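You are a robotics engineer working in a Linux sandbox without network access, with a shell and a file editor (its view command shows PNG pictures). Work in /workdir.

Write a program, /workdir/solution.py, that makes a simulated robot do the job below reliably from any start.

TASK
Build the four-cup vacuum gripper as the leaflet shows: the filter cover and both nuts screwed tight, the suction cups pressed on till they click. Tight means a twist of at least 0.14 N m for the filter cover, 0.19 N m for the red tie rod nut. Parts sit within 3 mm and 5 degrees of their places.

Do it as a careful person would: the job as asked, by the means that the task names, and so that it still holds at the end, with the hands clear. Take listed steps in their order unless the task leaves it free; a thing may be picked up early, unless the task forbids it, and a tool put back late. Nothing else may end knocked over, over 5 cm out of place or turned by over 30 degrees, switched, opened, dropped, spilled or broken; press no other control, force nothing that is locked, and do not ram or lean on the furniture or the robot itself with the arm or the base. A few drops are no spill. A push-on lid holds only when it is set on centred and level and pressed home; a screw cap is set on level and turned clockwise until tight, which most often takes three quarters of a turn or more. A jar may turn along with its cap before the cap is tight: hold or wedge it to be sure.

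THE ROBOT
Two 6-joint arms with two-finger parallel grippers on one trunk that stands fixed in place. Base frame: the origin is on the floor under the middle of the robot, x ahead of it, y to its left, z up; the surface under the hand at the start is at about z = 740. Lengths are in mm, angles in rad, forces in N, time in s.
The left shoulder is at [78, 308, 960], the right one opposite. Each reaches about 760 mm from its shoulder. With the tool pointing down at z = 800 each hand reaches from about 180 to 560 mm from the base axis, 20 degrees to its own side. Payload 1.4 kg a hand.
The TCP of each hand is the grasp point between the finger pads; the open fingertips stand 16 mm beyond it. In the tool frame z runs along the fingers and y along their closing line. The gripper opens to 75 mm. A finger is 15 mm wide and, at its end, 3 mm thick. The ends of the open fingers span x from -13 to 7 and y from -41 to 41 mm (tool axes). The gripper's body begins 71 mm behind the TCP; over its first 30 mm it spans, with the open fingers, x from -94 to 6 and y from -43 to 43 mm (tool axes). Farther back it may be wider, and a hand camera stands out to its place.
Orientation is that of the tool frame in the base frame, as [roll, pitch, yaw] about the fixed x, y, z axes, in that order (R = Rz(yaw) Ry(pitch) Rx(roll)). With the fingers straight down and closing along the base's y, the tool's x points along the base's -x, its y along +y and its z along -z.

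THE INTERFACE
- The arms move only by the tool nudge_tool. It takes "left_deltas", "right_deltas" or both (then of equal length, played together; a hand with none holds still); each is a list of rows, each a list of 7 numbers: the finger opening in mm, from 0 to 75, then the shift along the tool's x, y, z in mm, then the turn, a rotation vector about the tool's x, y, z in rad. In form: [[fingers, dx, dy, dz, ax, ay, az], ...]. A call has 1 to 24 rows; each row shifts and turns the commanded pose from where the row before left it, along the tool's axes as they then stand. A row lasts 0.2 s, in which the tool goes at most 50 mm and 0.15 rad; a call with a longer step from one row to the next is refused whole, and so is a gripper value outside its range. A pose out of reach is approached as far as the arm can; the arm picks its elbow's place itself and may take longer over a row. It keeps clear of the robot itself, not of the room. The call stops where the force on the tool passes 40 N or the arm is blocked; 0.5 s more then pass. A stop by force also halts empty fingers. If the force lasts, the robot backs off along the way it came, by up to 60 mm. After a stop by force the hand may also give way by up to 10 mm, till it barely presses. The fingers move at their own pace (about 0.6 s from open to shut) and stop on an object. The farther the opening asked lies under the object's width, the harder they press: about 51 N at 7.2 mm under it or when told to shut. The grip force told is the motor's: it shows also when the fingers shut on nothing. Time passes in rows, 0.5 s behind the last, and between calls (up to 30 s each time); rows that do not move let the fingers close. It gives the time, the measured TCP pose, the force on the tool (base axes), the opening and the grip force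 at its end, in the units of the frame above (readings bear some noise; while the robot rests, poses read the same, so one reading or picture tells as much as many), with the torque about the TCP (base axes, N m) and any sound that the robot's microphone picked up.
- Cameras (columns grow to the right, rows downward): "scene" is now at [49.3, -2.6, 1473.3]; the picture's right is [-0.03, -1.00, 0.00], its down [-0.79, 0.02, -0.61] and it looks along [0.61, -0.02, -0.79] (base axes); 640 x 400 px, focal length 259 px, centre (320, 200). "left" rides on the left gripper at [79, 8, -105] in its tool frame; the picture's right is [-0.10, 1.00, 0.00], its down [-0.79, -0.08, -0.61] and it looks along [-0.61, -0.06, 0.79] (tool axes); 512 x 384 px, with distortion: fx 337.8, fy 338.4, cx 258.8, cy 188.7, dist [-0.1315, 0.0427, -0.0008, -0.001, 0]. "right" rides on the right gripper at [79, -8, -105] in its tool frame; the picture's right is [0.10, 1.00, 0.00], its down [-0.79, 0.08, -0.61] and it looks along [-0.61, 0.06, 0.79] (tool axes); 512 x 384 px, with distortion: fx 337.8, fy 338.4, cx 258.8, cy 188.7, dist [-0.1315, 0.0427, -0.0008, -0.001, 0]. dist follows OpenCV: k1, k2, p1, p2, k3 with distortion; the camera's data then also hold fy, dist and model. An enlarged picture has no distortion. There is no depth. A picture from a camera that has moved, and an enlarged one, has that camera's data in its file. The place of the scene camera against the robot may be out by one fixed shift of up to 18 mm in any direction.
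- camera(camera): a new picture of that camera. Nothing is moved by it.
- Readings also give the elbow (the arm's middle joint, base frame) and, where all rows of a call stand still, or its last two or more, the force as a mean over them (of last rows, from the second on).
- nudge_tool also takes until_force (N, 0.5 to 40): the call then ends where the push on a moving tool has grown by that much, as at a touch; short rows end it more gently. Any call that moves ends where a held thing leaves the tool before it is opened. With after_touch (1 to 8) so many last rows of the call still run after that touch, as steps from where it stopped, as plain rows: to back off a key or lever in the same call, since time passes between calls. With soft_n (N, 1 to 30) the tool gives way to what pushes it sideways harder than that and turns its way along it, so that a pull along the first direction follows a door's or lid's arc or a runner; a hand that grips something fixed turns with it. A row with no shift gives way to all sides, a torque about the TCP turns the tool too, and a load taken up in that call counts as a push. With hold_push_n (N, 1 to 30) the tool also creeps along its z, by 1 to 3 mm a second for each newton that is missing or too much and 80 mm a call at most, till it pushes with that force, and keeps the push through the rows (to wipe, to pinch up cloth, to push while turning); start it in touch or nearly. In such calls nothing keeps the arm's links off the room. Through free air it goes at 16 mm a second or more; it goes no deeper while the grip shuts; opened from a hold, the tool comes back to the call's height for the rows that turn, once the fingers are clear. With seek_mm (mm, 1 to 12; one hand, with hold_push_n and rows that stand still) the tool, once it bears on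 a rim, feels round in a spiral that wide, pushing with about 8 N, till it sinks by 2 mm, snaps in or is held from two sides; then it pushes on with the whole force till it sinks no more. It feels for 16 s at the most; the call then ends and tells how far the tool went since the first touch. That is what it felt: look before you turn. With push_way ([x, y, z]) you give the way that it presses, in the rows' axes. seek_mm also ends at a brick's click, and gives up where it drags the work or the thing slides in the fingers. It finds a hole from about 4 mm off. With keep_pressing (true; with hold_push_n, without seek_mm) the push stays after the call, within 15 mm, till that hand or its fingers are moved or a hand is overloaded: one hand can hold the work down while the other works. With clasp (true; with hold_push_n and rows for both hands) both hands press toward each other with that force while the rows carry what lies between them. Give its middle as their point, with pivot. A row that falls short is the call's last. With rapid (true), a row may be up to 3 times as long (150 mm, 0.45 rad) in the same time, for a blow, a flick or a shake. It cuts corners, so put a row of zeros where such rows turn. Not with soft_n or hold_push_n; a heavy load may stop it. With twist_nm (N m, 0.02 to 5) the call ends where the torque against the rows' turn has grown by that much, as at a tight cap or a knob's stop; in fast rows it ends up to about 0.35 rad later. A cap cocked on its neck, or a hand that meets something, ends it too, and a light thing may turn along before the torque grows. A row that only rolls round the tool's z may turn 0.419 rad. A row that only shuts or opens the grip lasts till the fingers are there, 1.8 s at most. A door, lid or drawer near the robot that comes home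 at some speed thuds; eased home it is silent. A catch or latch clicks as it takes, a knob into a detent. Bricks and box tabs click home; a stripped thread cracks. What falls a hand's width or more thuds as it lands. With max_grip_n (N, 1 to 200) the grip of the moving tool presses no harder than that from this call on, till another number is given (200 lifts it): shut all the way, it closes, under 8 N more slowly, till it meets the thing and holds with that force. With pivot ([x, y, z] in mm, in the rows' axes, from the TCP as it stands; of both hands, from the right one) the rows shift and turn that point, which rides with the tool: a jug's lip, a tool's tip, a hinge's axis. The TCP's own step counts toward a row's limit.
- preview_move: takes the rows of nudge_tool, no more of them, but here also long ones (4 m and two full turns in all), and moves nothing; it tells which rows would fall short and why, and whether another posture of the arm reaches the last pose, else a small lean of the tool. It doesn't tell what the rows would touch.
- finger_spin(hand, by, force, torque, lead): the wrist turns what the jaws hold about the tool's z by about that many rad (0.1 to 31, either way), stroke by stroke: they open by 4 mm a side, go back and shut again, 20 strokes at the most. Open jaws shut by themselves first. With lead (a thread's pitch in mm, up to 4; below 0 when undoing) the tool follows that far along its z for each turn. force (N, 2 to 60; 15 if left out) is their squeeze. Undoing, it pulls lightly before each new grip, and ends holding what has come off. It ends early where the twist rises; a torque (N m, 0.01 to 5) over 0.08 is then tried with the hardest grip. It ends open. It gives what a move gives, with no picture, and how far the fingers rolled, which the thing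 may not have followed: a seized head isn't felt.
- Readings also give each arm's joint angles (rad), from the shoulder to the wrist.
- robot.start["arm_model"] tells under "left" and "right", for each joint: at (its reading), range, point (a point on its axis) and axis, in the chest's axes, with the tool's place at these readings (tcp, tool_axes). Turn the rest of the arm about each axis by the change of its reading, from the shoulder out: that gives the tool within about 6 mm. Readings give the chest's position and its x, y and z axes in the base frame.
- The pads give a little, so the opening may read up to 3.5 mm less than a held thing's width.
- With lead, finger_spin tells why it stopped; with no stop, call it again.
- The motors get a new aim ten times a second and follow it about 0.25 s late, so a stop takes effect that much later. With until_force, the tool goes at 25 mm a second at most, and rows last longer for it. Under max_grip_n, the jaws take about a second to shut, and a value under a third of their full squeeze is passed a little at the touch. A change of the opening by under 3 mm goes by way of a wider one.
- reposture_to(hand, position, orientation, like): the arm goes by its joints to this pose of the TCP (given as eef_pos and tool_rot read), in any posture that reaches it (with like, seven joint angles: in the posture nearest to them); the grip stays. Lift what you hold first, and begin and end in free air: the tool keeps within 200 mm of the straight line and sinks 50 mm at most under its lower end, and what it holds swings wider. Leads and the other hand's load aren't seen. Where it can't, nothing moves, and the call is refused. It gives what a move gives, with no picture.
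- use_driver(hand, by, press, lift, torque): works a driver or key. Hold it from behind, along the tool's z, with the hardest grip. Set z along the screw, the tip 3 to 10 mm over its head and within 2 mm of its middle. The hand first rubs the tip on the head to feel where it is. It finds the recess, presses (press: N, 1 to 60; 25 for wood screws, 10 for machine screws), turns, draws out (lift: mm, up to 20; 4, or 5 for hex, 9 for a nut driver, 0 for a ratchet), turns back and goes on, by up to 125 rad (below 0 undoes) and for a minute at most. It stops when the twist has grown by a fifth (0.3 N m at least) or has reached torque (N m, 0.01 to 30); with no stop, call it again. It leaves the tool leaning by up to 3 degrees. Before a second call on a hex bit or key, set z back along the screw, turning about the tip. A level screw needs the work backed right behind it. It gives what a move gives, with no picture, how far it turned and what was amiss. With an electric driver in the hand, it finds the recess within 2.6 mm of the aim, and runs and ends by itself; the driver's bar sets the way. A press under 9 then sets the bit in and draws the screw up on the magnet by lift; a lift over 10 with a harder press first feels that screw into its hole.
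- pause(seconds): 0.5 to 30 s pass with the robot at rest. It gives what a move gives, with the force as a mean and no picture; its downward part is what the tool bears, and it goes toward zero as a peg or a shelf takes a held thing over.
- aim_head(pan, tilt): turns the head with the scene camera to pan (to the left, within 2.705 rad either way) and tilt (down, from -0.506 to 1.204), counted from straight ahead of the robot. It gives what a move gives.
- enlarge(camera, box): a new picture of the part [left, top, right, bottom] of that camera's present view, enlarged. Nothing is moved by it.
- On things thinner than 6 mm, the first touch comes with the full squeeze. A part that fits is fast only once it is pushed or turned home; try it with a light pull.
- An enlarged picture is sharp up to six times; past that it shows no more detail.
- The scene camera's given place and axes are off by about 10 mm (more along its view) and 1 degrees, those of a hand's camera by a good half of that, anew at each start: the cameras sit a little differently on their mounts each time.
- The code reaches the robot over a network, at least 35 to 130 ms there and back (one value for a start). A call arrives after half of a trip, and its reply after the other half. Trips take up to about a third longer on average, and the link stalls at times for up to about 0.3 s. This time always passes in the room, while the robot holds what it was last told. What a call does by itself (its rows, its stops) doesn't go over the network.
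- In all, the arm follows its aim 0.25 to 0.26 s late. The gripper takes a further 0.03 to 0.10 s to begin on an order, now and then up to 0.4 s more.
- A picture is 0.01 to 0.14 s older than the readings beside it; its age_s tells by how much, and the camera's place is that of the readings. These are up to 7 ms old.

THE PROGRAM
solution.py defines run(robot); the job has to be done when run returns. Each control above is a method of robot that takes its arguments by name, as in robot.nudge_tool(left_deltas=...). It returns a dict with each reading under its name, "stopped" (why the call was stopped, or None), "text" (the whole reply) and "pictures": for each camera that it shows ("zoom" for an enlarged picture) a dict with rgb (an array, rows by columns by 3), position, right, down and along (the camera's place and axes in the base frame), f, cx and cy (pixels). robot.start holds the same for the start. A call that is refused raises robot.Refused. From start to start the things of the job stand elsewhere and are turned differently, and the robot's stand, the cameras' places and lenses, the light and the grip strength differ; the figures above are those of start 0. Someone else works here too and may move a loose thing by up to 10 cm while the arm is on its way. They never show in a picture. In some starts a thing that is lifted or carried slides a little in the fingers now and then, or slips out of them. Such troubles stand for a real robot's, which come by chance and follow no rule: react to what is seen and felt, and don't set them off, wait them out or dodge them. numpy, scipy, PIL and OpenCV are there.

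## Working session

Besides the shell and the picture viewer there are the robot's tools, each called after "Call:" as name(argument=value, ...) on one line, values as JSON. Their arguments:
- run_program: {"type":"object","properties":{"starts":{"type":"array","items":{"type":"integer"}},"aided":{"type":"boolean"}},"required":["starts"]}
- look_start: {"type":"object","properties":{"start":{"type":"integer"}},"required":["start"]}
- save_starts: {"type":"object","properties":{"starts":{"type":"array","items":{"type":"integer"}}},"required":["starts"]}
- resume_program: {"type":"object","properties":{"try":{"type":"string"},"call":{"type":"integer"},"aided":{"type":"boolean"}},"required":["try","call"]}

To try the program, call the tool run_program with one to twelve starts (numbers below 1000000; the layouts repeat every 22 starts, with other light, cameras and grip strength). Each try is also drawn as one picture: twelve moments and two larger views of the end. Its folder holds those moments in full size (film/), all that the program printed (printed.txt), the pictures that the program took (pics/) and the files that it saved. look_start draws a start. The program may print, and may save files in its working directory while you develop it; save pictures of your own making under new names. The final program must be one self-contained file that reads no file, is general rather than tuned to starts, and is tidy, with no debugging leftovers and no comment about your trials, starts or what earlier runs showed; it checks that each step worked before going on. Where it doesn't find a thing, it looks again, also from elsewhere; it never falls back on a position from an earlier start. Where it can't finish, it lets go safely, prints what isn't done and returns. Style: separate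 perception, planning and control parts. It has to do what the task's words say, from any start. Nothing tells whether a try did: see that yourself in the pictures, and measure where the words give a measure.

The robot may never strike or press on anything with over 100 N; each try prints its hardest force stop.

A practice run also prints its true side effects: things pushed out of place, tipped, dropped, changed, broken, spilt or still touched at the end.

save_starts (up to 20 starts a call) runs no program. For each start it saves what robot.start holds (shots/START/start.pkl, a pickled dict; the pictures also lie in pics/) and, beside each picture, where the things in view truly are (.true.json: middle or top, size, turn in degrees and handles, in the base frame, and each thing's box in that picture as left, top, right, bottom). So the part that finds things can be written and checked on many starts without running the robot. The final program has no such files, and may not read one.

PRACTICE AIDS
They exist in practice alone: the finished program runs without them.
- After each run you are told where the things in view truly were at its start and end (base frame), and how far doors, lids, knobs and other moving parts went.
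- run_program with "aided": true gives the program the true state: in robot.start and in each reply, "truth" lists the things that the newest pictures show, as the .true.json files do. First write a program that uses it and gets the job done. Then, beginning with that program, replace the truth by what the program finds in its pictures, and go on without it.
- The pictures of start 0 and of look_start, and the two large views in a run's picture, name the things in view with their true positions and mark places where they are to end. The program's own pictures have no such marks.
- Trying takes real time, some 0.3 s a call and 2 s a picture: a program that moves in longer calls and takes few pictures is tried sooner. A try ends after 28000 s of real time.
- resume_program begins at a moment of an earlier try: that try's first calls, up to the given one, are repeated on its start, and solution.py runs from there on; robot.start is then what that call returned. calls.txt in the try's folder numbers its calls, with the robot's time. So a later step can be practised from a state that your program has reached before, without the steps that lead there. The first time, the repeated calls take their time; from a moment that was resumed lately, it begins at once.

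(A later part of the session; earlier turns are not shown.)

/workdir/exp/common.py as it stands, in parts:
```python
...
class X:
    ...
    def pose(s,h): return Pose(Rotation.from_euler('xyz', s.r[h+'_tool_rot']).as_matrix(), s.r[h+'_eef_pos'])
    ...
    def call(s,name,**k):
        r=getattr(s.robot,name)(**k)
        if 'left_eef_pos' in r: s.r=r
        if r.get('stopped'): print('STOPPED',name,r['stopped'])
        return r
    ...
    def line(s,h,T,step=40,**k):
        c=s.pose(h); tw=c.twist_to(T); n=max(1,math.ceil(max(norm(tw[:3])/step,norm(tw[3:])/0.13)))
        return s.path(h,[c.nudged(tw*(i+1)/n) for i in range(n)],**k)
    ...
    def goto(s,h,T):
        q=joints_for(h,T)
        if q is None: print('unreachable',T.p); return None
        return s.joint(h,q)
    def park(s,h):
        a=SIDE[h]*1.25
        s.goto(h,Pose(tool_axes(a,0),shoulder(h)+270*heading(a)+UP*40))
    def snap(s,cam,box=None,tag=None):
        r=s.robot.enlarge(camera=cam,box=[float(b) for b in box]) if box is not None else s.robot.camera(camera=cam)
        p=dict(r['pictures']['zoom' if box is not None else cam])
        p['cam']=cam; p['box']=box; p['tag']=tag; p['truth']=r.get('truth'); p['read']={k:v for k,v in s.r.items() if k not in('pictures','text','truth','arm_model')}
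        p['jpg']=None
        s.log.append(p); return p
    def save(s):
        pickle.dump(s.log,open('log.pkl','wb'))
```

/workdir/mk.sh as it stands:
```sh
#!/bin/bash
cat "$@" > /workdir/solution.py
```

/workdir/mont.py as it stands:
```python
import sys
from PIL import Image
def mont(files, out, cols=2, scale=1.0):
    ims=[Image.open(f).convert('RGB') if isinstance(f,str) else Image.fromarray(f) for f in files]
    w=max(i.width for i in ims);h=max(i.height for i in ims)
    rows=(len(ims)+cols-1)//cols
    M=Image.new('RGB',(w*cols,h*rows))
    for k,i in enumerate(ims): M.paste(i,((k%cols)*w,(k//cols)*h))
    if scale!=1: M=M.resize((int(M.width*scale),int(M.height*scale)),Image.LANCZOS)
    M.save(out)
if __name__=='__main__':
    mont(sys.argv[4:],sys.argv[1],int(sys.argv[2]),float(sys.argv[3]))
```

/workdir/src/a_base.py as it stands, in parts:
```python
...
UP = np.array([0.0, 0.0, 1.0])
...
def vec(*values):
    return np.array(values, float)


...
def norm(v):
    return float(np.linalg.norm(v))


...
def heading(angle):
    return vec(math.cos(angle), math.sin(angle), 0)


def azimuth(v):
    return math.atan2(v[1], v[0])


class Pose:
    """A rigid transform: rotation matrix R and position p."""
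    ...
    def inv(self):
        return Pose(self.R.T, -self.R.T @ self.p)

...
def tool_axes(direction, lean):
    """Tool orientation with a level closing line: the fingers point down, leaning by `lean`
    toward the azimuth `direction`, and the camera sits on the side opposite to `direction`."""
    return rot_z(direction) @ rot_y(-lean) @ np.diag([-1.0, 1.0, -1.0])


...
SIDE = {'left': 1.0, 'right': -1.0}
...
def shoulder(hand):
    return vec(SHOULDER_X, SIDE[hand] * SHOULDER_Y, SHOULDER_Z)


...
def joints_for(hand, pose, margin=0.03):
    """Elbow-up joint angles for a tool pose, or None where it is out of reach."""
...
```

View /workdir/tmp/a.png

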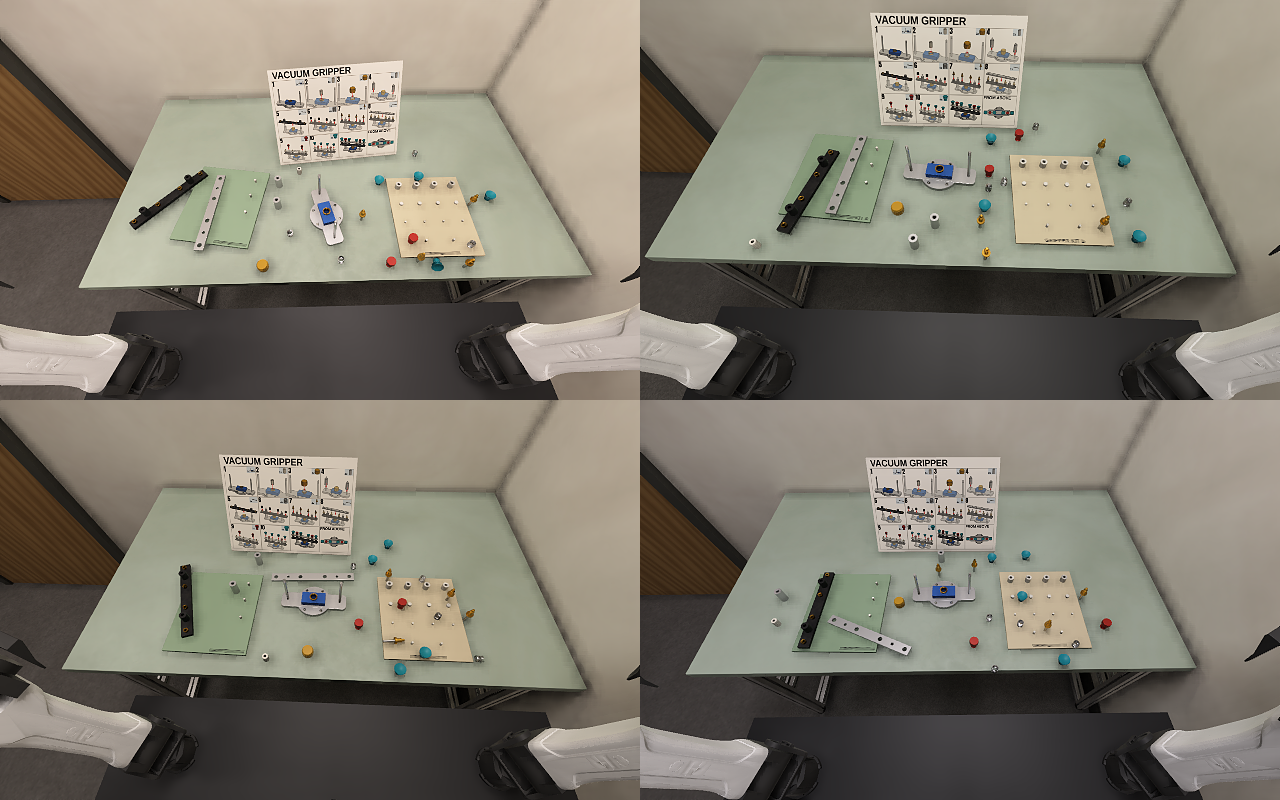

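```bash
cd /workdir; python3 - <<'EOF'
s=open('exp/common.py').read()
s=s.replace("a=SIDE[h]*1.25\n        s.goto(h,Pose(tool_axes(a,0),shoulder(h)+270*heading(a)+UP*40))","a=SIDE[h]*0.55\n        s.goto(h,Pose(tool_axes(a,0.55),shoulder(h)+290*heading(a)+UP*100))")
s+='''
    def survey(x):
        x.park('left'); x.park('right')
        x.call('aim_head',pan=x.r['head pan, tilt'][0],tilt=1.0)
        p=x.snap('scene')
        C=Pose(np.c_[p['right'],p['down'],p['along']],p['position'])
        W=np.array([[a,b,750] for a in(200,800) for b in(-620,760)]); c=C.inv()(W); uv=c[:,:2]/c[:,2:]*p['f']+[p['cx'],p['cy']]
        lo=np.maximum(uv.min(0),0); hi=np.minimum(uv.max(0),[640,400])
        nx=math.ceil((hi[0]-lo[0]-20)/140); ny=math.ceil((hi[1]-lo[1]-15)/85)
        T={}
        for v in np.linspace(lo[1],hi[1]-100,ny):
            for u in np.linspace(lo[0],hi[0]-160,nx):
                p=x.snap('scene',[round(u),round(v),round(u)+160,round(v)+100],'survey')
                for t in p['truth'] or []: T[(t['name'],tuple(t['centre']))]=t
        x.things=list(T.values())
        return x.things
    def via(x,h,T,z=930):
        c=x.pose(h)
        if c.p[2]<z-5:
            for dz in (z,z-20,z-40,z-60):
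                U=Pose(c.R,[c.p[0],c.p[1],dz])
                if joints_for(h,U) is not None: x.line(h,U); break
        for dz in (z,z-20,z-40,z-60):
            U=Pose(T.R,[T.p[0],T.p[1],max(dz,T.p[2])])
            if joints_for(h,U) is not None: x.goto(h,U); break
        else: return False
        if joints_for(h,T) is None: return False
        x.line(h,T); return True
'''
open('exp/common.py','w').write(s)
EOF
cat > exp/e2.py <<'EOF'
def run(robot):
    x=X(robot); t0=time.time()
    th=x.survey()
    seen={}
    for h in ('right','left'):
      for t in th:
        c=np.array(t['centre'])
        if (c[1]<20)!=(h=='right'): continue
        key=(t['name'],t['tilt']>20)
        d=c-shoulder(h)
        if key in seen or not 290<math.hypot(d[0],d[1])<600 : continue
        seen[key]=1
        a=azimuth(d)
        big=max(t['size'])>100
        for lean in (0,0.55):
            R=tool_axes(a,lean); along=R@vec(-.61,0,.79)
            p=c-along*(130 if big else 70)
            p[2]=max(p[2], 900 if 'flange' in t['name'] else 835)
            p=c-along*(p[2]-c[2])/-along[2]
            if lean and not big: p=c-along*120; p[2]=835
            if not x.via(h,Pose(R,p)): continue
            pic=x.snap(h,tag=t['name'])
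            b=[u for u in pic['truth'] if u['name']==t['name'] and u['centre']==t['centre'] and 'box' in u]
            if not b: continue
            b=b[0]['box']; cx,cy=(b[0]+b[2])/2,(b[1]+b[3])/2; hh=min(191,max(32,(b[3]-b[1])*.65,(b[2]-b[0])*.5)); w=hh*4/3
            cx=np.clip(cx,w,512-w); cy=np.clip(cy,hh,384-hh)
            x.snap(h,[cx-w,cy-hh,cx+w,cy+hh],'z '+t['name'])
      x.via(h,x.pose(h)); x.park(h)
    x.save(); print(time.time()-t0)
EOF
./mk.sh src/a_base.py exp/common.py exp/e2.py
```

```text
(no output)
```

Call:
run_program(starts=[0,16], aided=true)

```text
start 0: the program ran to its end; ended at 58 s after 67 calls; force stops 0; side effects: none; picture: runs/005_start0/film.png
truly, at the start (base frame, mm): gripper flange middle [449.0, -29.0, 796.0], turned -165.0 degrees; filter element middle [622.0, 58.0, 753.0], turned -39.0 degrees; spacer tube middle [571.0, 125.0, 762.0], turned 28.0 degrees; spacer tube middle [487.0, 123.0, 762.0], turned -123.0 degrees; carrier bar middle [525.0, 474.0, 763.0], turned -43.0 degrees; keeper bar middle [475.0, 332.0, 752.0], turned 176.0 degrees; cup plunger middle [433.0, -136.0, 770.0], turned -142.0 degrees; coil spring middle [389.0, 81.0, 750.0], turned -13.0 degrees; cup plunger middle [278.0, -405.0, 770.0], turned -85.0 degrees; coil spring middle [304.0, -65.0, 750.0], turned 106.0 degrees; cup plunger middle [297.0, -280.0, 770.0], turned 113.0 degrees; coil spring middle [338.0, -439.0, 758.0], turned 68.0 degrees; cup plunger middle [477.0, -484.0, 770.0], turned 157.0 degrees; filter cover middle [292.0, 153.0, 752.0], turned -176.0 degrees; red tie rod nut middle [290.0, -200.0, 755.0], turned -68.0 degrees; red tie rod nut middle [355.0, -272.0, 763.0], turned 15.0 degrees
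truly, at the end (base frame, mm): gripper flange middle [449.0, -29.0, 796.0], turned -165.0 degrees; filter element middle [622.0, 58.0, 753.0], turned -39.0 degrees; spacer tube middle [571.0, 125.0, 762.0], turned 28.0 degrees; spacer tube middle [487.0, 123.0, 762.0], turned -123.0 degrees; carrier bar middle [525.0, 474.0, 763.0], turned -43.0 degrees; keeper bar middle [475.0, 332.0, 752.0], turned 176.0 degrees; coil spring middle [695.0, -357.0, 750.0], turned -87.0 degrees; cup plunger middle [433.0, -136.0, 770.0], turned -142.0 degrees; coil spring middle [389.0, 81.0, 750.0], turned -13.0 degrees; cup plunger middle [278.0, -405.0, 770.0], turned -85.0 degrees; coil spring middle [304.0, -65.0, 750.0], turned 106.0 degrees; cup plunger middle [297.0, -280.0, 770.0], turned 113.0 degrees; coil spring middle [338.0, -439.0, 758.0], turned 68.0 degrees; cup plunger middle [477.0, -484.0, 770.0], turned 157.0 degrees; filter cover middle [292.0, 153.0, 752.0], turned -176.0 degrees; red tie rod nut middle [290.0, -200.0, 755.0], turned -68.0 degrees
57.13744831085205

start 16: the program ran to its end; ended at 83 s after 94 calls; force stops 0; side effects: none; picture: runs/005_start16/film.png
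truly, at the start (base frame, mm): gripper flange middle [420.0, 76.0, 796.0], turned 90.0 degrees; filter element middle [564.0, 254.0, 761.0], turned -23.0 degrees; spacer tube middle [629.0, 31.0, 762.0], turned -87.0 degrees; spacer tube middle [338.0, 199.0, 762.0], turned -111.0 degrees; carrier bar middle [527.0, 519.0, 764.0], turned 126.0 degrees; keeper bar middle [481.0, 384.0, 752.0], turned -12.0 degrees; coil spring middle [532.0, -316.0, 758.0], turned 34.0 degrees; cup plunger middle [290.0, -406.0, 770.0], turned -105.0 degrees; coil spring middle [482.0, -116.0, 749.0], turned -5.0 degrees; cup plunger middle [586.0, -232.0, 778.0], turned -36.0 degrees; coil spring middle [512.0, -426.0, 750.0], turned -96.0 degrees; cup plunger middle [393.0, -96.0, 750.0], turned -2.0 degrees; coil spring middle [378.0, -56.0, 750.0], turned 56.0 degrees; cup plunger middle [316.0, -31.0, 749.0], turned 28.0 degrees; filter cover middle [552.0, 97.0, 752.0], turned -152.0 degrees; red tie rod nut middle [293.0, 142.0, 755.0], turned 178.0 degrees
truly, at the end (base frame, mm): gripper flange middle [420.0, 76.0, 796.0], turned 90.0 degrees; filter element middle [564.0, 254.0, 761.0], turned -23.0 degrees; spacer tube middle [629.0, 31.0, 762.0], turned -87.0 degrees; spacer tube middle [338.0, 199.0, 762.0], turned -111.0 degrees; carrier bar middle [527.0, 519.0, 764.0], turned 126.0 degrees; keeper bar middle [481.0, 384.0, 752.0], turned -12.0 degrees; coil spring middle [532.0, -316.0, 758.0], turned 34.0 degrees; cup plunger middle [290.0, -406.0, 770.0], turned -105.0 degrees; coil spring middle [482.0, -116.0, 749.0], turned -5.0 degrees; cup plunger middle [586.0, -232.0, 778.0], turned -36.0 degrees; coil spring middle [512.0, -426.0, 750.0], turned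 -96.0 degrees; cup plunger middle [393.0, -96.0, 750.0], turned -2.0 degrees; coil spring middle [378.0, -56.0, 750.0], turned 56.0 degrees; cup plunger middle [316.0, -31.0, 749.0], turned 28.0 degrees; filter cover middle [552.0, 97.0, 752.0], turned -152.0 degrees; red tie rod nut middle [293.0, 142.0, 755.0], turned 178.0 degrees
78.89187026023865
```

```bash
cd /workdir; python3 - <<'EOF'
import pickle,os
from mont import mont
for s in (0,16):
    L=pickle.load(open(f'runs/005_start{s}/log.pkl','rb'))
    Z=[(i,p) for i,p in enumerate(L) if p['tag'] and p['tag'].startswith('z ')]
    print([(i,p['tag'],p['rgb'].shape,round(p['f'])) for i,p in Z])
    mont([p['rgb'] for i,p in Z],f'tmp/z{s}.png',4,0.9)
print({k:v for k,v in Z[0][1].items() if k not in('rgb','truth','read')})
EOF
```

```text
[]Traceback (most recent call last):
  File "<stdin>", line 7, in <module>
  File "/workdir/mont.py", line 5, in mont
    w=max(i.width for i in ims);h=max(i.height for i in ims)
ValueError: max() iterable argument is empty
```

View /workdir/tmp/z0.png

```text
The path /workdir/tmp/z0.png does not exist. Please provide a valid path.
```

View /workdir/tmp/z16.png

```text
The path /workdir/tmp/z16.png does not exist. Please provide a valid path.
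```

```bash
cd /workdir; python3 - <<'EOF'
import pickle,os
from mont import mont
L=pickle.load(open(f'runs/005_start0/log.pkl','rb'))
print([(i,p['tag']) for i,p in enumerate(L)])
print(L[10]['truth'])
print({k:v for k,v in L[2].items() if k not in('rgb','truth','read')})
mont([p['rgb'] for p in L[9:]],f'tmp/z0.png',4,0.8)
EOF
```

```text
[(0, None), (1, 'survey'), (2, 'survey'), (3, 'survey'), (4, 'survey'), (5, 'survey'), (6, 'survey'), (7, 'survey'), (8, 'survey'), (9, 'gripper flange'), (10, 'gripper flange'), (11, 'cup plunger'), (12, 'cup plunger'), (13, 'coil spring'), (14, 'coil spring'), (15, 'red tie rod nut'), (16, 'red tie rod nut'), (17, 'spacer tube'), (18, 'carrier bar'), (19, 'carrier bar'), (20, 'keeper bar'), (21, 'keeper bar')]
[{'name': 'gripper flange', 'centre': [449.0, -29.0, 796.0], 'size': [200.0, 104.0, 112.0], 'yaw': -165.0, 'tilt': 0, 'foot_top_z': [740.0, 852.0]}, {'name': 'filter element', 'centre': [622.0, 58.0, 753.0], 'size': [17.0, 17.0, 26.0], 'yaw': -39.0, 'tilt': 0, 'foot_top_z': [740.0, 766.0]}, {'name': 'spacer tube', 'centre': [571.0, 125.0, 762.0], 'size': [22.0, 21.0, 44.0], 'yaw': 28.0, 'tilt': 0, 'foot_top_z': [740.0, 784.0]}, {'name': 'spacer tube', 'centre': [487.0, 123.0, 762.0], 'size': [22.0, 21.0, 44.0], 'yaw': -123.0, 'tilt': 0, 'foot_top_z': [740.0, 784.0]}, {'name': 'carrier bar', 'centre': [525.0, 474.0, 763.0], 'size': [270.0, 32.0, 36.0], 'yaw': -43.0, 'tilt': 3, 'foot_top_z': [740.0, 786.0]}, {'name': 'keeper bar', 'centre': [475.0, 332.0, 752.0], 'size': [270.0, 28.0, 8.0], 'yaw': 176.0, 'tilt': 0, 'foot_top_z': [748.0, 756.0]}, {'name': 'cup plunger', 'centre': [433.0, -136.0, 770.0], 'size': [20.0, 20.0, 61.0], 'yaw': -142.0, 'tilt': 0, 'foot_top_z': [740.0, 801.0]}, {'name': 'coil spring', 'centre': [389.0,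 81.0, 750.0], 'size': [18.0, 17.0, 20.0], 'yaw': -13.0, 'tilt': 0, 'foot_top_z': [740.0, 760.0]}, {'name': 'cup plunger', 'centre': [278.0, -405.0, 770.0], 'size': [20.0, 20.0, 61.0], 'yaw': -85.0, 'tilt': 0, 'foot_top_z': [740.0, 801.0]}, {'name': 'coil spring', 'centre': [304.0, -65.0, 750.0], 'size': [18.0, 17.0, 20.0], 'yaw': 106.0, 'tilt': 0, 'foot_top_z': [740.0, 760.0]}, {'name': 'cup plunger', 'centre': [297.0, -280.0, 770.0], 'size': [20.0, 20.0, 61.0], 'yaw': 113.0, 'tilt': 0, 'foot_top_z': [740.0, 801.0]}, {'name': 'coil spring', 'centre': [338.0, -439.0, 758.0], 'size': [18.0, 17.0, 20.0], 'yaw': 68.0, 'tilt': 0, 'foot_top_z': [748.0, 768.0]}, {'name': 'cup plunger', 'centre': [477.0, -484.0, 770.0], 'size': [20.0, 20.0, 61.0], 'yaw': 157.0, 'tilt': 0, 'foot_top_z': [740.0, 801.0]}, {'name': 'filter cover', 'centre': [292.0, 153.0, 752.0], 'size': [32.0, 32.0, 24.0], 'yaw': -176.0, 'tilt': 0, 'foot_top_z': [740.0, 763.0]}, {'name': 'red tie rod nut', 'centre': [290.0, -200.0, 755.0], 'size': [26.0, 26.0, 31.0], 'yaw': -68.0, 'tilt': 0, 'foot_top_z': [740.0, 771.0]}, {'name': 'red tie rod nut', 'centre': [355.0, -272.0, 763.0], 'size': [26.0, 26.0, 31.0], 'yaw': 15.0, 'tilt': 0, 'foot_top_z': [748.0, 779.0]}]
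{'position': array([  41.7,   -2.4, 1465.1]), 'right': array([-0.027 , -0.9996,  0.    ]), 'down': array([-0.8402,  0.0227, -0.5418]), 'along': array([ 0.5416, -0.0146, -0.8405]), 'f': 1037.1, 'cx': 692.0, 'cy': 268.0, 'age_s': 0.117, 'cam': 'scene', 'box': [147, 133, 307, 233], 'tag': 'survey', 'jpg': None}
```

View /workdir/tmp/z0.png

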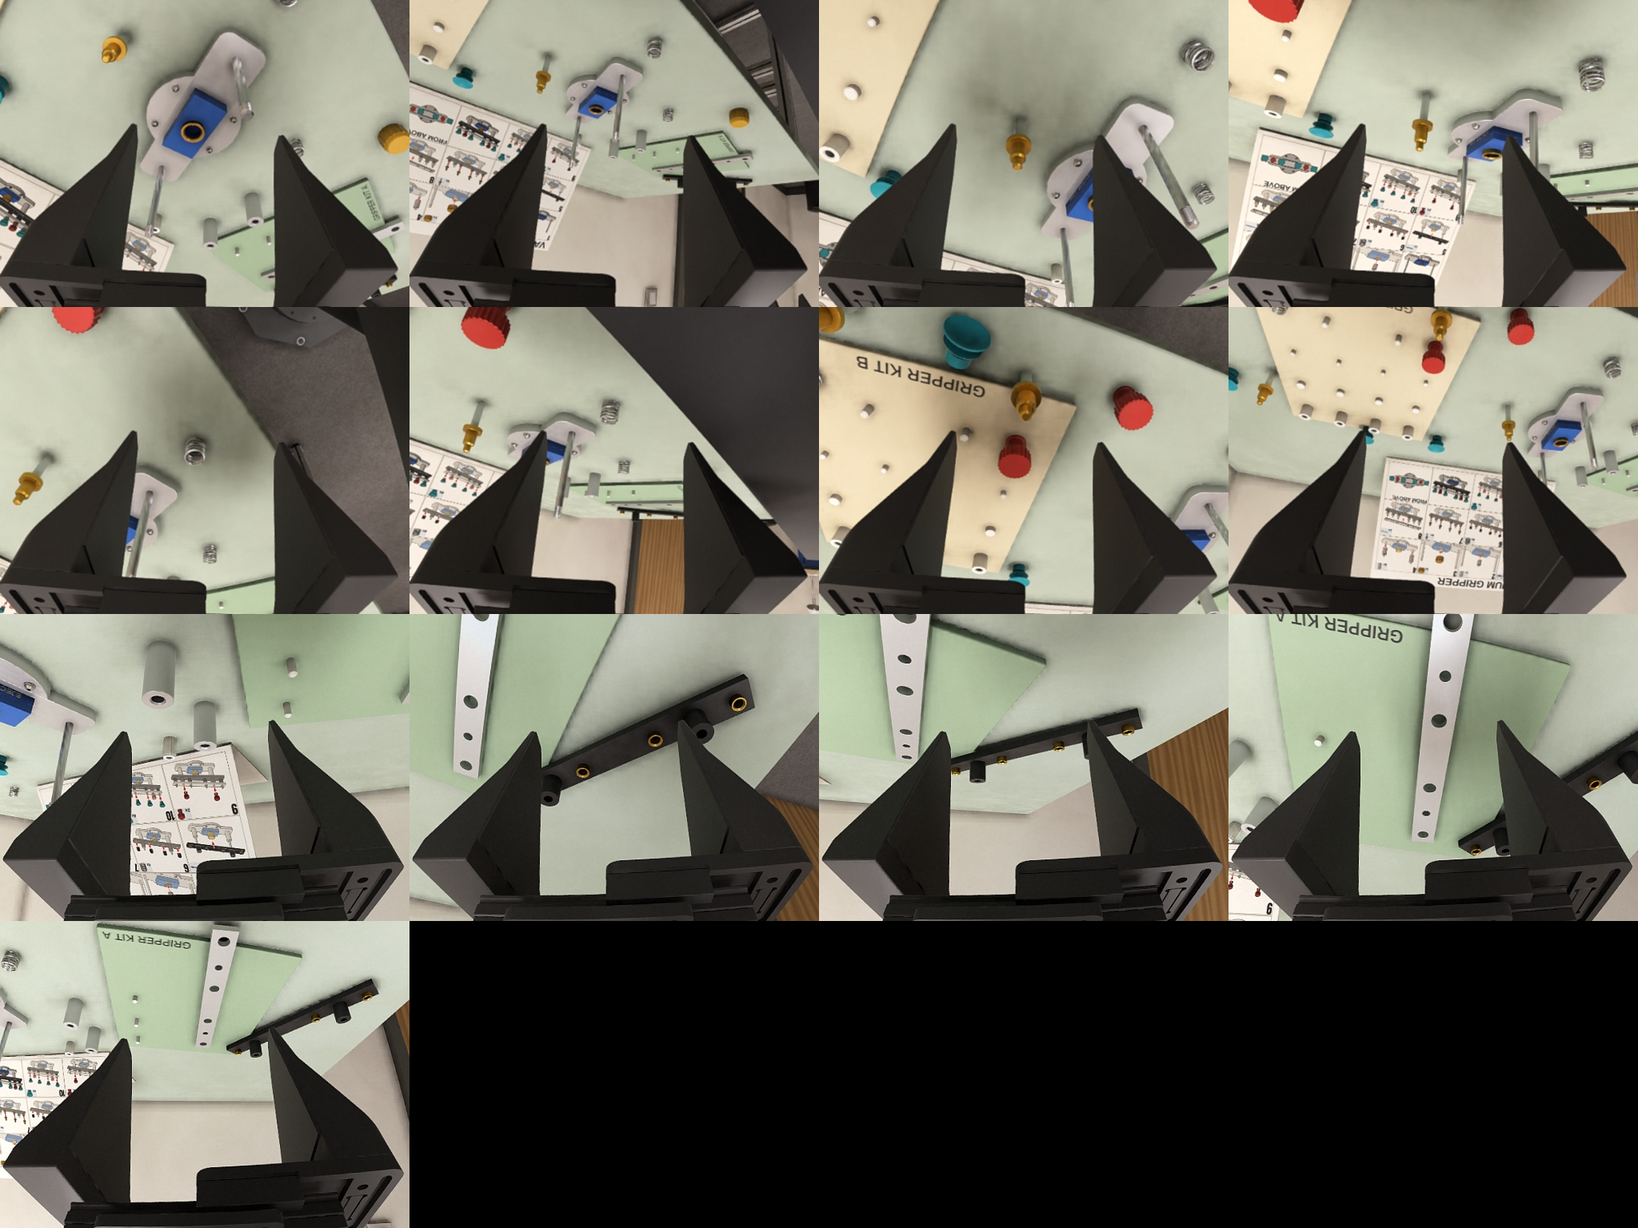

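```bash
cd /workdir; cat > exp/e2.py <<'EOF'
def proj(p,W):
    C=Pose(np.c_[p['right'],p['down'],p['along']],p['position']); c=C.inv()(W); return c[...,:2]/c[...,2:]*p['f']+[p['cx'],p['cy']]
def run(robot):
    x=X(robot); t0=time.time()
    x.survey()
    th=list(x.log[0]['truth'])
    for p in x.log[1:]:
        im=p['rgb'].astype(int); m=((im[...,1]-im[...,0]>45)&(im[...,2]-im[...,0]>45)&(im[...,2]-im[...,1]<35)).astype(np.uint8)
        n,lab,st,ce=cv2.connectedComponentsWithStats(m)
        for i in range(1,n):
            if st[i,4]>300:
                d=p['along']+p['right']*(ce[i][0]-p['cx'])/p['f']+p['down']*(ce[i][1]-p['cy'])/p['f']
                c=p['position']+d*(755-p['position'][2])/d[2]
                if all(norm(c-t['centre'])>20 for t in th): th.append(dict(name='cup%d'%len(th),centre=c,tilt=0,size=[32,32,24]))
    seen={}
    for h in ('right','left'):
      for t in th:
        c=np.array(t['centre'])
        if (c[1]<20)!=(h=='right'): continue
        key=(t['name'],t['tilt']>20)
        d=c-shoulder(h)
        if key in seen or not 230<math.hypot(d[0],d[1])<600 : continue
        seen[key]=1
        a=azimuth(d)
        big=max(t['size'])>100
        for lean in (-0.3,0.1,0.6):
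            R=tool_axes(a,lean); along=R@vec(-.61,0,.79)
            cam=c-along*(260 if big else 190)
            p=cam-R@vec(79,0,-105)
            p[2]=max(p[2],(900 if 'flange' in t['name'] else 835)+(40 if lean>.5 and 'flange' in t['name'] else 0))
            if not x.via(h,Pose(R,p)): continue
            pic=x.snap(h,tag=t['name'])
            cx,cy=proj(pic,c); hh=191 if big else 64; w=hh*4/3
            cx=np.clip(cx,w,512-w); cy=np.clip(cy-15,hh,384-hh)
            x.snap(h,[cx-w,cy-hh,cx+w,cy+hh],'z '+t['name'])
      x.via(h,x.pose(h)); x.park(h)
    x.save(); print(time.time()-t0)
EOF
./mk.sh src/a_base.py exp/common.py exp/e2.py
```

```text
(no output)
```

Call:
run_program(starts=[0,16], aided=true)

```text
start 0: the program ran to its end; ended at 101 s after 132 calls; force stops 0; side effects: none; picture: runs/006_start0/film.png
truly, at the start (base frame, mm): gripper flange middle [449.0, -29.0, 796.0], turned -165.0 degrees; filter element middle [622.0, 58.0, 753.0], turned -39.0 degrees; spacer tube middle [571.0, 125.0, 762.0], turned 28.0 degrees; spacer tube middle [487.0, 123.0, 762.0], turned -123.0 degrees; carrier bar middle [525.0, 474.0, 763.0], turned -43.0 degrees; keeper bar middle [475.0, 332.0, 752.0], turned 176.0 degrees; cup plunger middle [433.0, -136.0, 770.0], turned -142.0 degrees; coil spring middle [389.0, 81.0, 750.0], turned -13.0 degrees; cup plunger middle [278.0, -405.0, 770.0], turned -85.0 degrees; coil spring middle [304.0, -65.0, 750.0], turned 106.0 degrees; cup plunger middle [297.0, -280.0, 770.0], turned 113.0 degrees; coil spring middle [338.0, -439.0, 758.0], turned 68.0 degrees; cup plunger middle [477.0, -484.0, 770.0], turned 157.0 degrees; filter cover middle [292.0, 153.0, 752.0], turned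 -176.0 degrees; red tie rod nut middle [290.0, -200.0, 755.0], turned -68.0 degrees; red tie rod nut middle [355.0, -272.0, 763.0], turned 15.0 degrees
truly, at the end (base frame, mm): gripper flange middle [449.0, -29.0, 796.0], turned -165.0 degrees; filter element middle [622.0, 58.0, 753.0], turned -39.0 degrees; spacer tube middle [571.0, 125.0, 762.0], turned 28.0 degrees; spacer tube middle [487.0, 123.0, 762.0], turned -123.0 degrees; carrier bar middle [525.0, 474.0, 763.0], turned -43.0 degrees; keeper bar middle [475.0, 332.0, 752.0], turned 176.0 degrees; coil spring middle [695.0, -357.0, 750.0], turned -87.0 degrees; cup plunger middle [433.0, -136.0, 770.0], turned -142.0 degrees; coil spring middle [389.0, 81.0, 750.0], turned -13.0 degrees; cup plunger middle [278.0, -405.0, 770.0], turned -85.0 degrees; coil spring middle [304.0, -65.0, 750.0], turned 106.0 degrees; cup plunger middle [297.0, -280.0, 770.0], turned 113.0 degrees; coil spring middle [338.0, -439.0, 758.0], turned 68.0 degrees; cup plunger middle [477.0, -484.0, 770.0], turned 157.0 degrees; filter cover middle [292.0, 153.0, 752.0], turned -176.0 degrees; red tie rod nut middle [290.0, -200.0, 755.0], turned -68.0 degrees
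150.4419584274292

start 16: the program ran to its end; ended at 139 s after 182 calls; force stops 0; side effects: none; picture: runs/006_start16/film.png
truly, at the start (base frame, mm): gripper flange middle [420.0, 76.0, 796.0], turned 90.0 degrees; filter element middle [564.0, 254.0, 761.0], turned -23.0 degrees; spacer tube middle [629.0, 31.0, 762.0], turned -87.0 degrees; spacer tube middle [338.0, 199.0, 762.0], turned -111.0 degrees; carrier bar middle [527.0, 519.0, 764.0], turned 126.0 degrees; keeper bar middle [481.0, 384.0, 752.0], turned -12.0 degrees; coil spring middle [532.0, -316.0, 758.0], turned 34.0 degrees; cup plunger middle [290.0, -406.0, 770.0], turned -105.0 degrees; coil spring middle [482.0, -116.0, 749.0], turned -5.0 degrees; cup plunger middle [586.0, -232.0, 778.0], turned -36.0 degrees; coil spring middle [512.0, -426.0, 750.0], turned -96.0 degrees; cup plunger middle [393.0, -96.0, 750.0], turned -2.0 degrees; coil spring middle [378.0, -56.0, 750.0], turned 56.0 degrees; cup plunger middle [316.0, -31.0, 749.0], turned 28.0 degrees; filter cover middle [552.0, 97.0, 752.0], turned -152.0 degrees; red tie rod nut middle [293.0, 142.0, 755.0], turned 178.0 degrees
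truly, at the end (base frame, mm): gripper flange middle [420.0, 76.0, 796.0], turned 90.0 degrees; filter element middle [564.0, 254.0, 761.0], turned -23.0 degrees; spacer tube middle [629.0, 31.0, 762.0], turned -87.0 degrees; spacer tube middle [338.0, 199.0, 762.0], turned -111.0 degrees; carrier bar middle [527.0, 519.0, 764.0], turned 126.0 degrees; keeper bar middle [481.0, 384.0, 752.0], turned -12.0 degrees; coil spring middle [532.0, -316.0, 758.0], turned 34.0 degrees; cup plunger middle [290.0, -406.0, 770.0], turned -105.0 degrees; coil spring middle [482.0, -116.0, 749.0], turned -5.0 degrees; cup plunger middle [586.0, -232.0, 778.0], turned -36.0 degrees; coil spring middle [512.0, -426.0, 750.0], turned -96.0 degrees; cup plunger middle [393.0, -96.0, 750.0], turned -2.0 degrees; coil spring middle [378.0, -56.0, 750.0], turned 56.0 degrees; cup plunger middle [316.0, -31.0, 749.0], turned 28.0 degrees; filter cover middle [552.0, 97.0, 752.0], turned -152.0 degrees; red tie rod nut middle [293.0, 142.0, 755.0], turned 178.0 degrees
204.27097153663635
```

```bash
cd /workdir; python3 - <<'EOF'
import pickle,os
from mont import mont
for s in (0,16):
    L=pickle.load(open(f'runs/006_start{s}/log.pkl','rb'))
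    Z=[(i,p) for i,p in enumerate(L) if p['tag'] and p['tag'].startswith('z ')]
    print([(i,p['tag'][2:],round(p['f'])) for i,p in Z])
    mont([p['rgb'] for i,p in Z],f'tmp/z{s}.png',6,0.6)
print({k:v for k,v in Z[0][1].items() if k not in('rgb','truth','read')},Z[0][1]['rgb'].shape,Z[0][1]['truth'] is None)
EOF
```

```text
[(10, 'gripper flange', 308), (12, 'gripper flange', 308), (14, 'cup plunger', 992), (16, 'cup plunger', 971), (18, 'coil spring', 995), (20, 'coil spring', 988), (22, 'coil spring', 951), (24, 'red tie rod nut', 995), (26, 'red tie rod nut', 988), (28, 'red tie rod nut', 949), (30, 'cup16', 956), (32, 'cup17', 989), (34, 'cup17', 952), (36, 'cup18', 990), (38, 'cup18', 957), (40, 'spacer tube', 961), (42, 'carrier bar', 308), (44, 'carrier bar', 308), (46, 'keeper bar', 308), (48, 'keeper bar', 308), (50, 'filter cover', 995), (52, 'filter cover', 987), (54, 'filter cover', 949)]
[(17, 'coil spring', 989), (19, 'coil spring', 959), (21, 'cup plunger', 996), (23, 'cup plunger', 993), (25, 'cup plunger', 949), (27, 'coil spring', 988), (29, 'coil spring', 952), (31, 'cup plunger', 988), (33, 'cup plunger', 953), (35, 'cup16', 958), (37, 'cup17', 959), (39, 'cup18', 988), (41, 'cup18', 958), (43, 'cup19', 994), (45, 'cup19', 988), (47, 'cup19', 955), (49, 'gripper flange', 308), (51, 'gripper flange', 308), (53, 'filter element', 991), (55, 'filter element', 961), (57, 'spacer tube', 995), (59, 'spacer tube', 990), (61, 'spacer tube', 967), (63, 'carrier bar', 308), (65, 'carrier bar', 308), (67, 'keeper bar', 308), (69, 'keeper bar', 308), (71, 'filter cover', 951), (73, 'red tie rod nut', 994), (75, 'red tie rod nut', 988), (77, 'red tie rod nut', 956)]
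{'position': array([ 400.8, -318.2,  934.4]), 'right': array([-0.0636,  0.9979, -0.0145]), 'down': array([0.7218, 0.0561, 0.6898]), 'along': array([ 0.6891,  0.0334, -0.7238]), 'f': 989.2, 'cx': 272.1, 'cy': 361.3, 'age_s': 0.024, 'cam': 'right', 'box': [np.float64(168.07748014213746), np.float64(68.24024193654864), np.float64(338.7441468088041), np.float64(196.24024193654864)], 'tag': 'z coil spring', 'jpg': None} (384, 512, 3) False
```

View /workdir/tmp/z16.png

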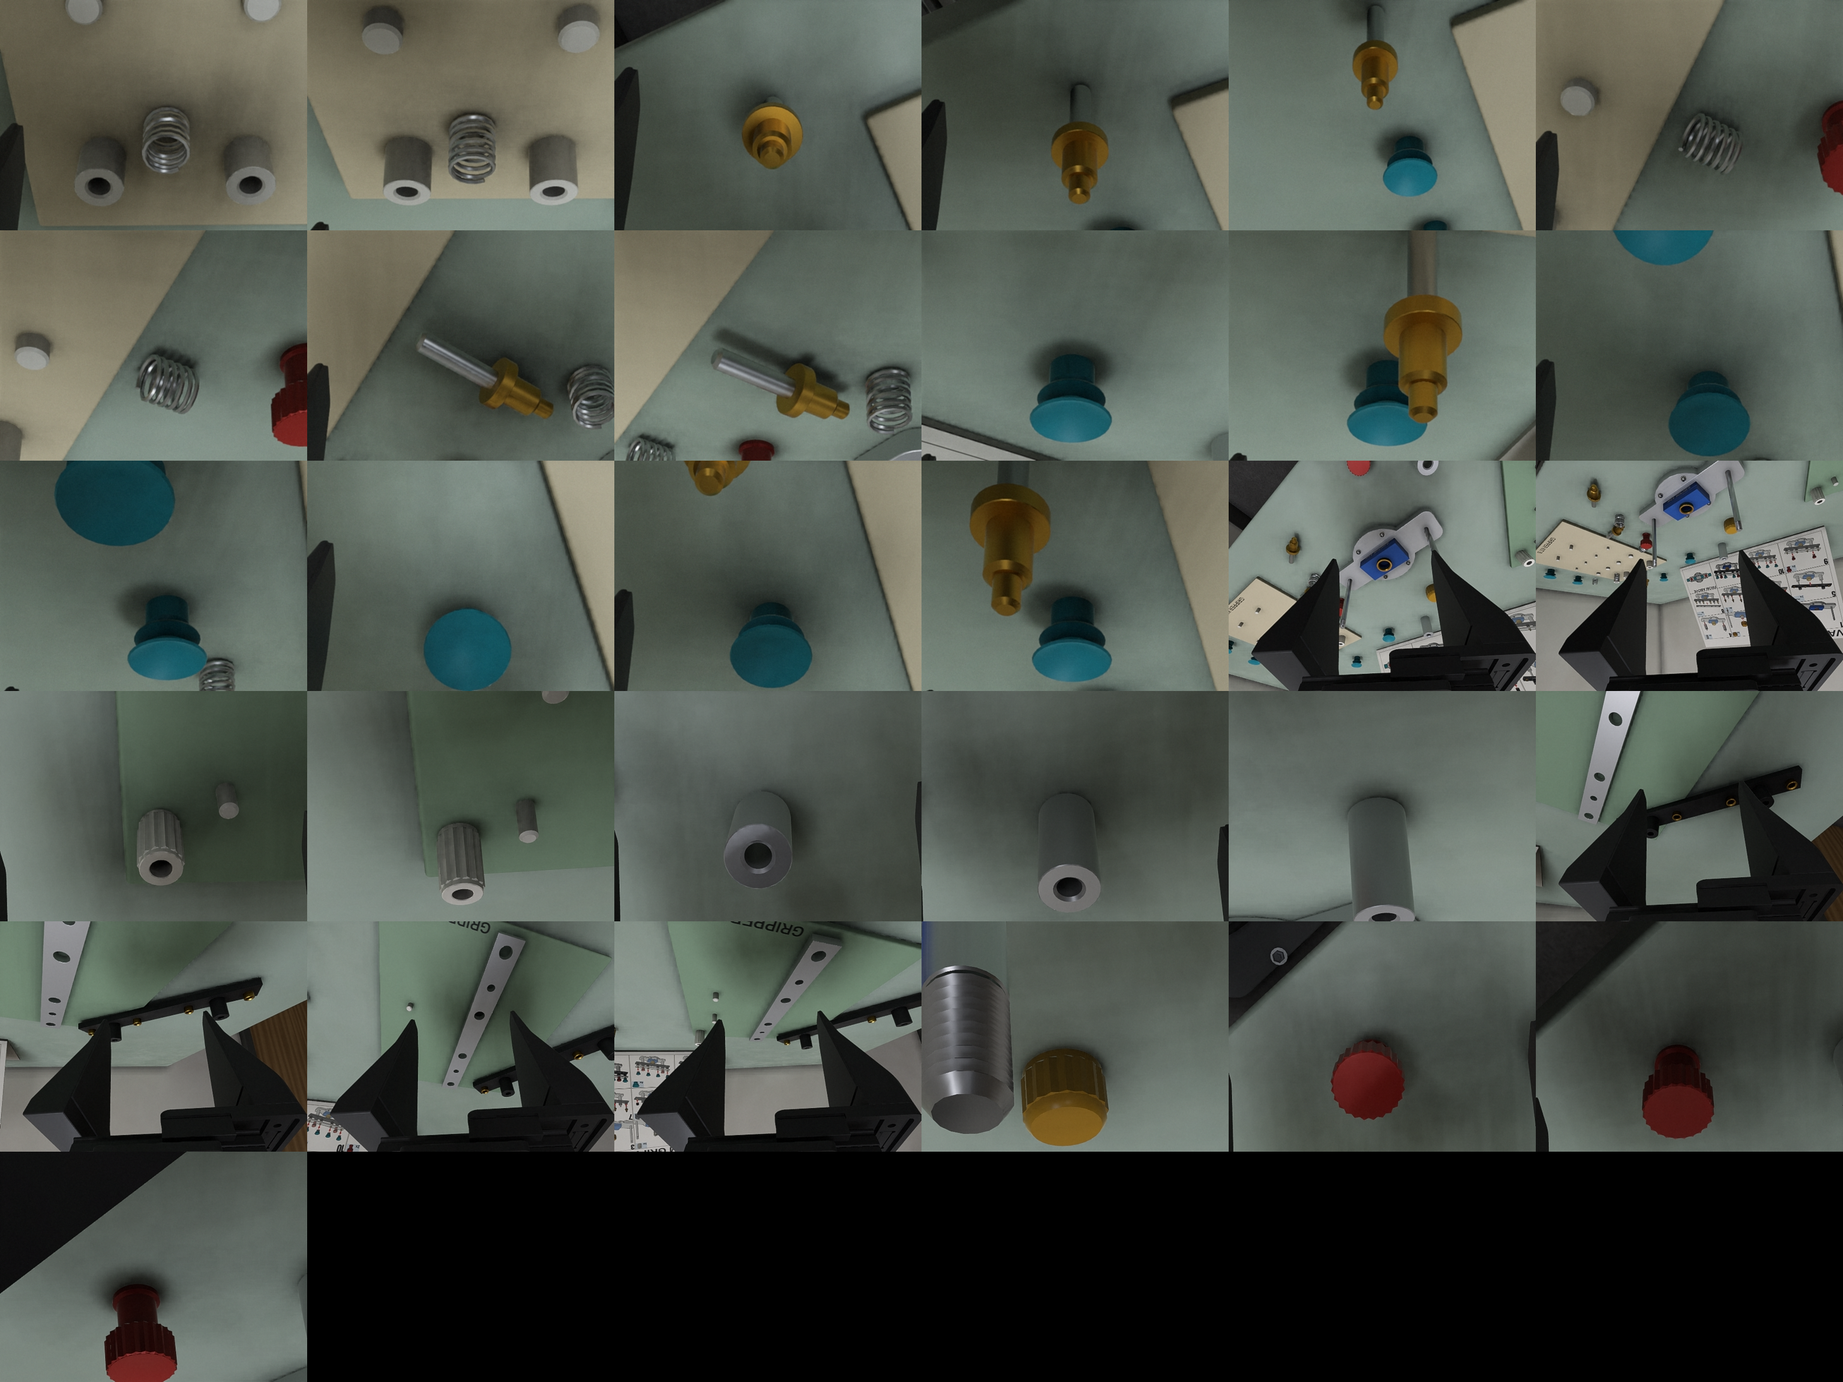

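```bash
cd /workdir; python3 - <<'EOF'
import pickle,os,numpy as np,cv2
from mont import mont
A=pickle.load(open(f'runs/006_start0/log.pkl','rb'));B=pickle.load(open(f'runs/006_start16/log.pkl','rb'))
def cr(p,u,v,h=110,g=1):
    im=np.pad(p['rgb'],((200,200),(200,200),(0,0)))[v+200-h:v+200+h,u+200-h:u+200+h][::-1,::-1]
    return cv2.resize(np.clip(im*float(g),0,255).astype(np.uint8),(440,440),interpolation=cv2.INTER_CUBIC)
mont([cr(B[19],275,245,80,1.6),cr(B[33],280,260,130,1.6),cr(B[47],200,200,160,1.6),cr(B[35],250,280,90,1.8),cr(B[55],255,285,90,1.8),cr(B[59],248,270,110,1.8),cr(B[71],240,290,100,1.8),cr(B[77],230,300,100,2)],'tmp/a.png',4)
mont([A[i]['rgb'][::-1,::-1] for i in (10,12,42,22,28,30,38,54,40)],'tmp/b.png',3)
print([t['name'] for t in B[35]['truth']])
EOF
```

```text
['gripper flange', 'filter element', 'spacer tube', 'spacer tube', 'carrier bar', 'keeper bar', 'coil spring', 'cup plunger', 'coil spring', 'cup plunger', 'coil spring', 'cup plunger', 'coil spring', 'cup plunger', 'filter cover', 'red tie rod nut']
```

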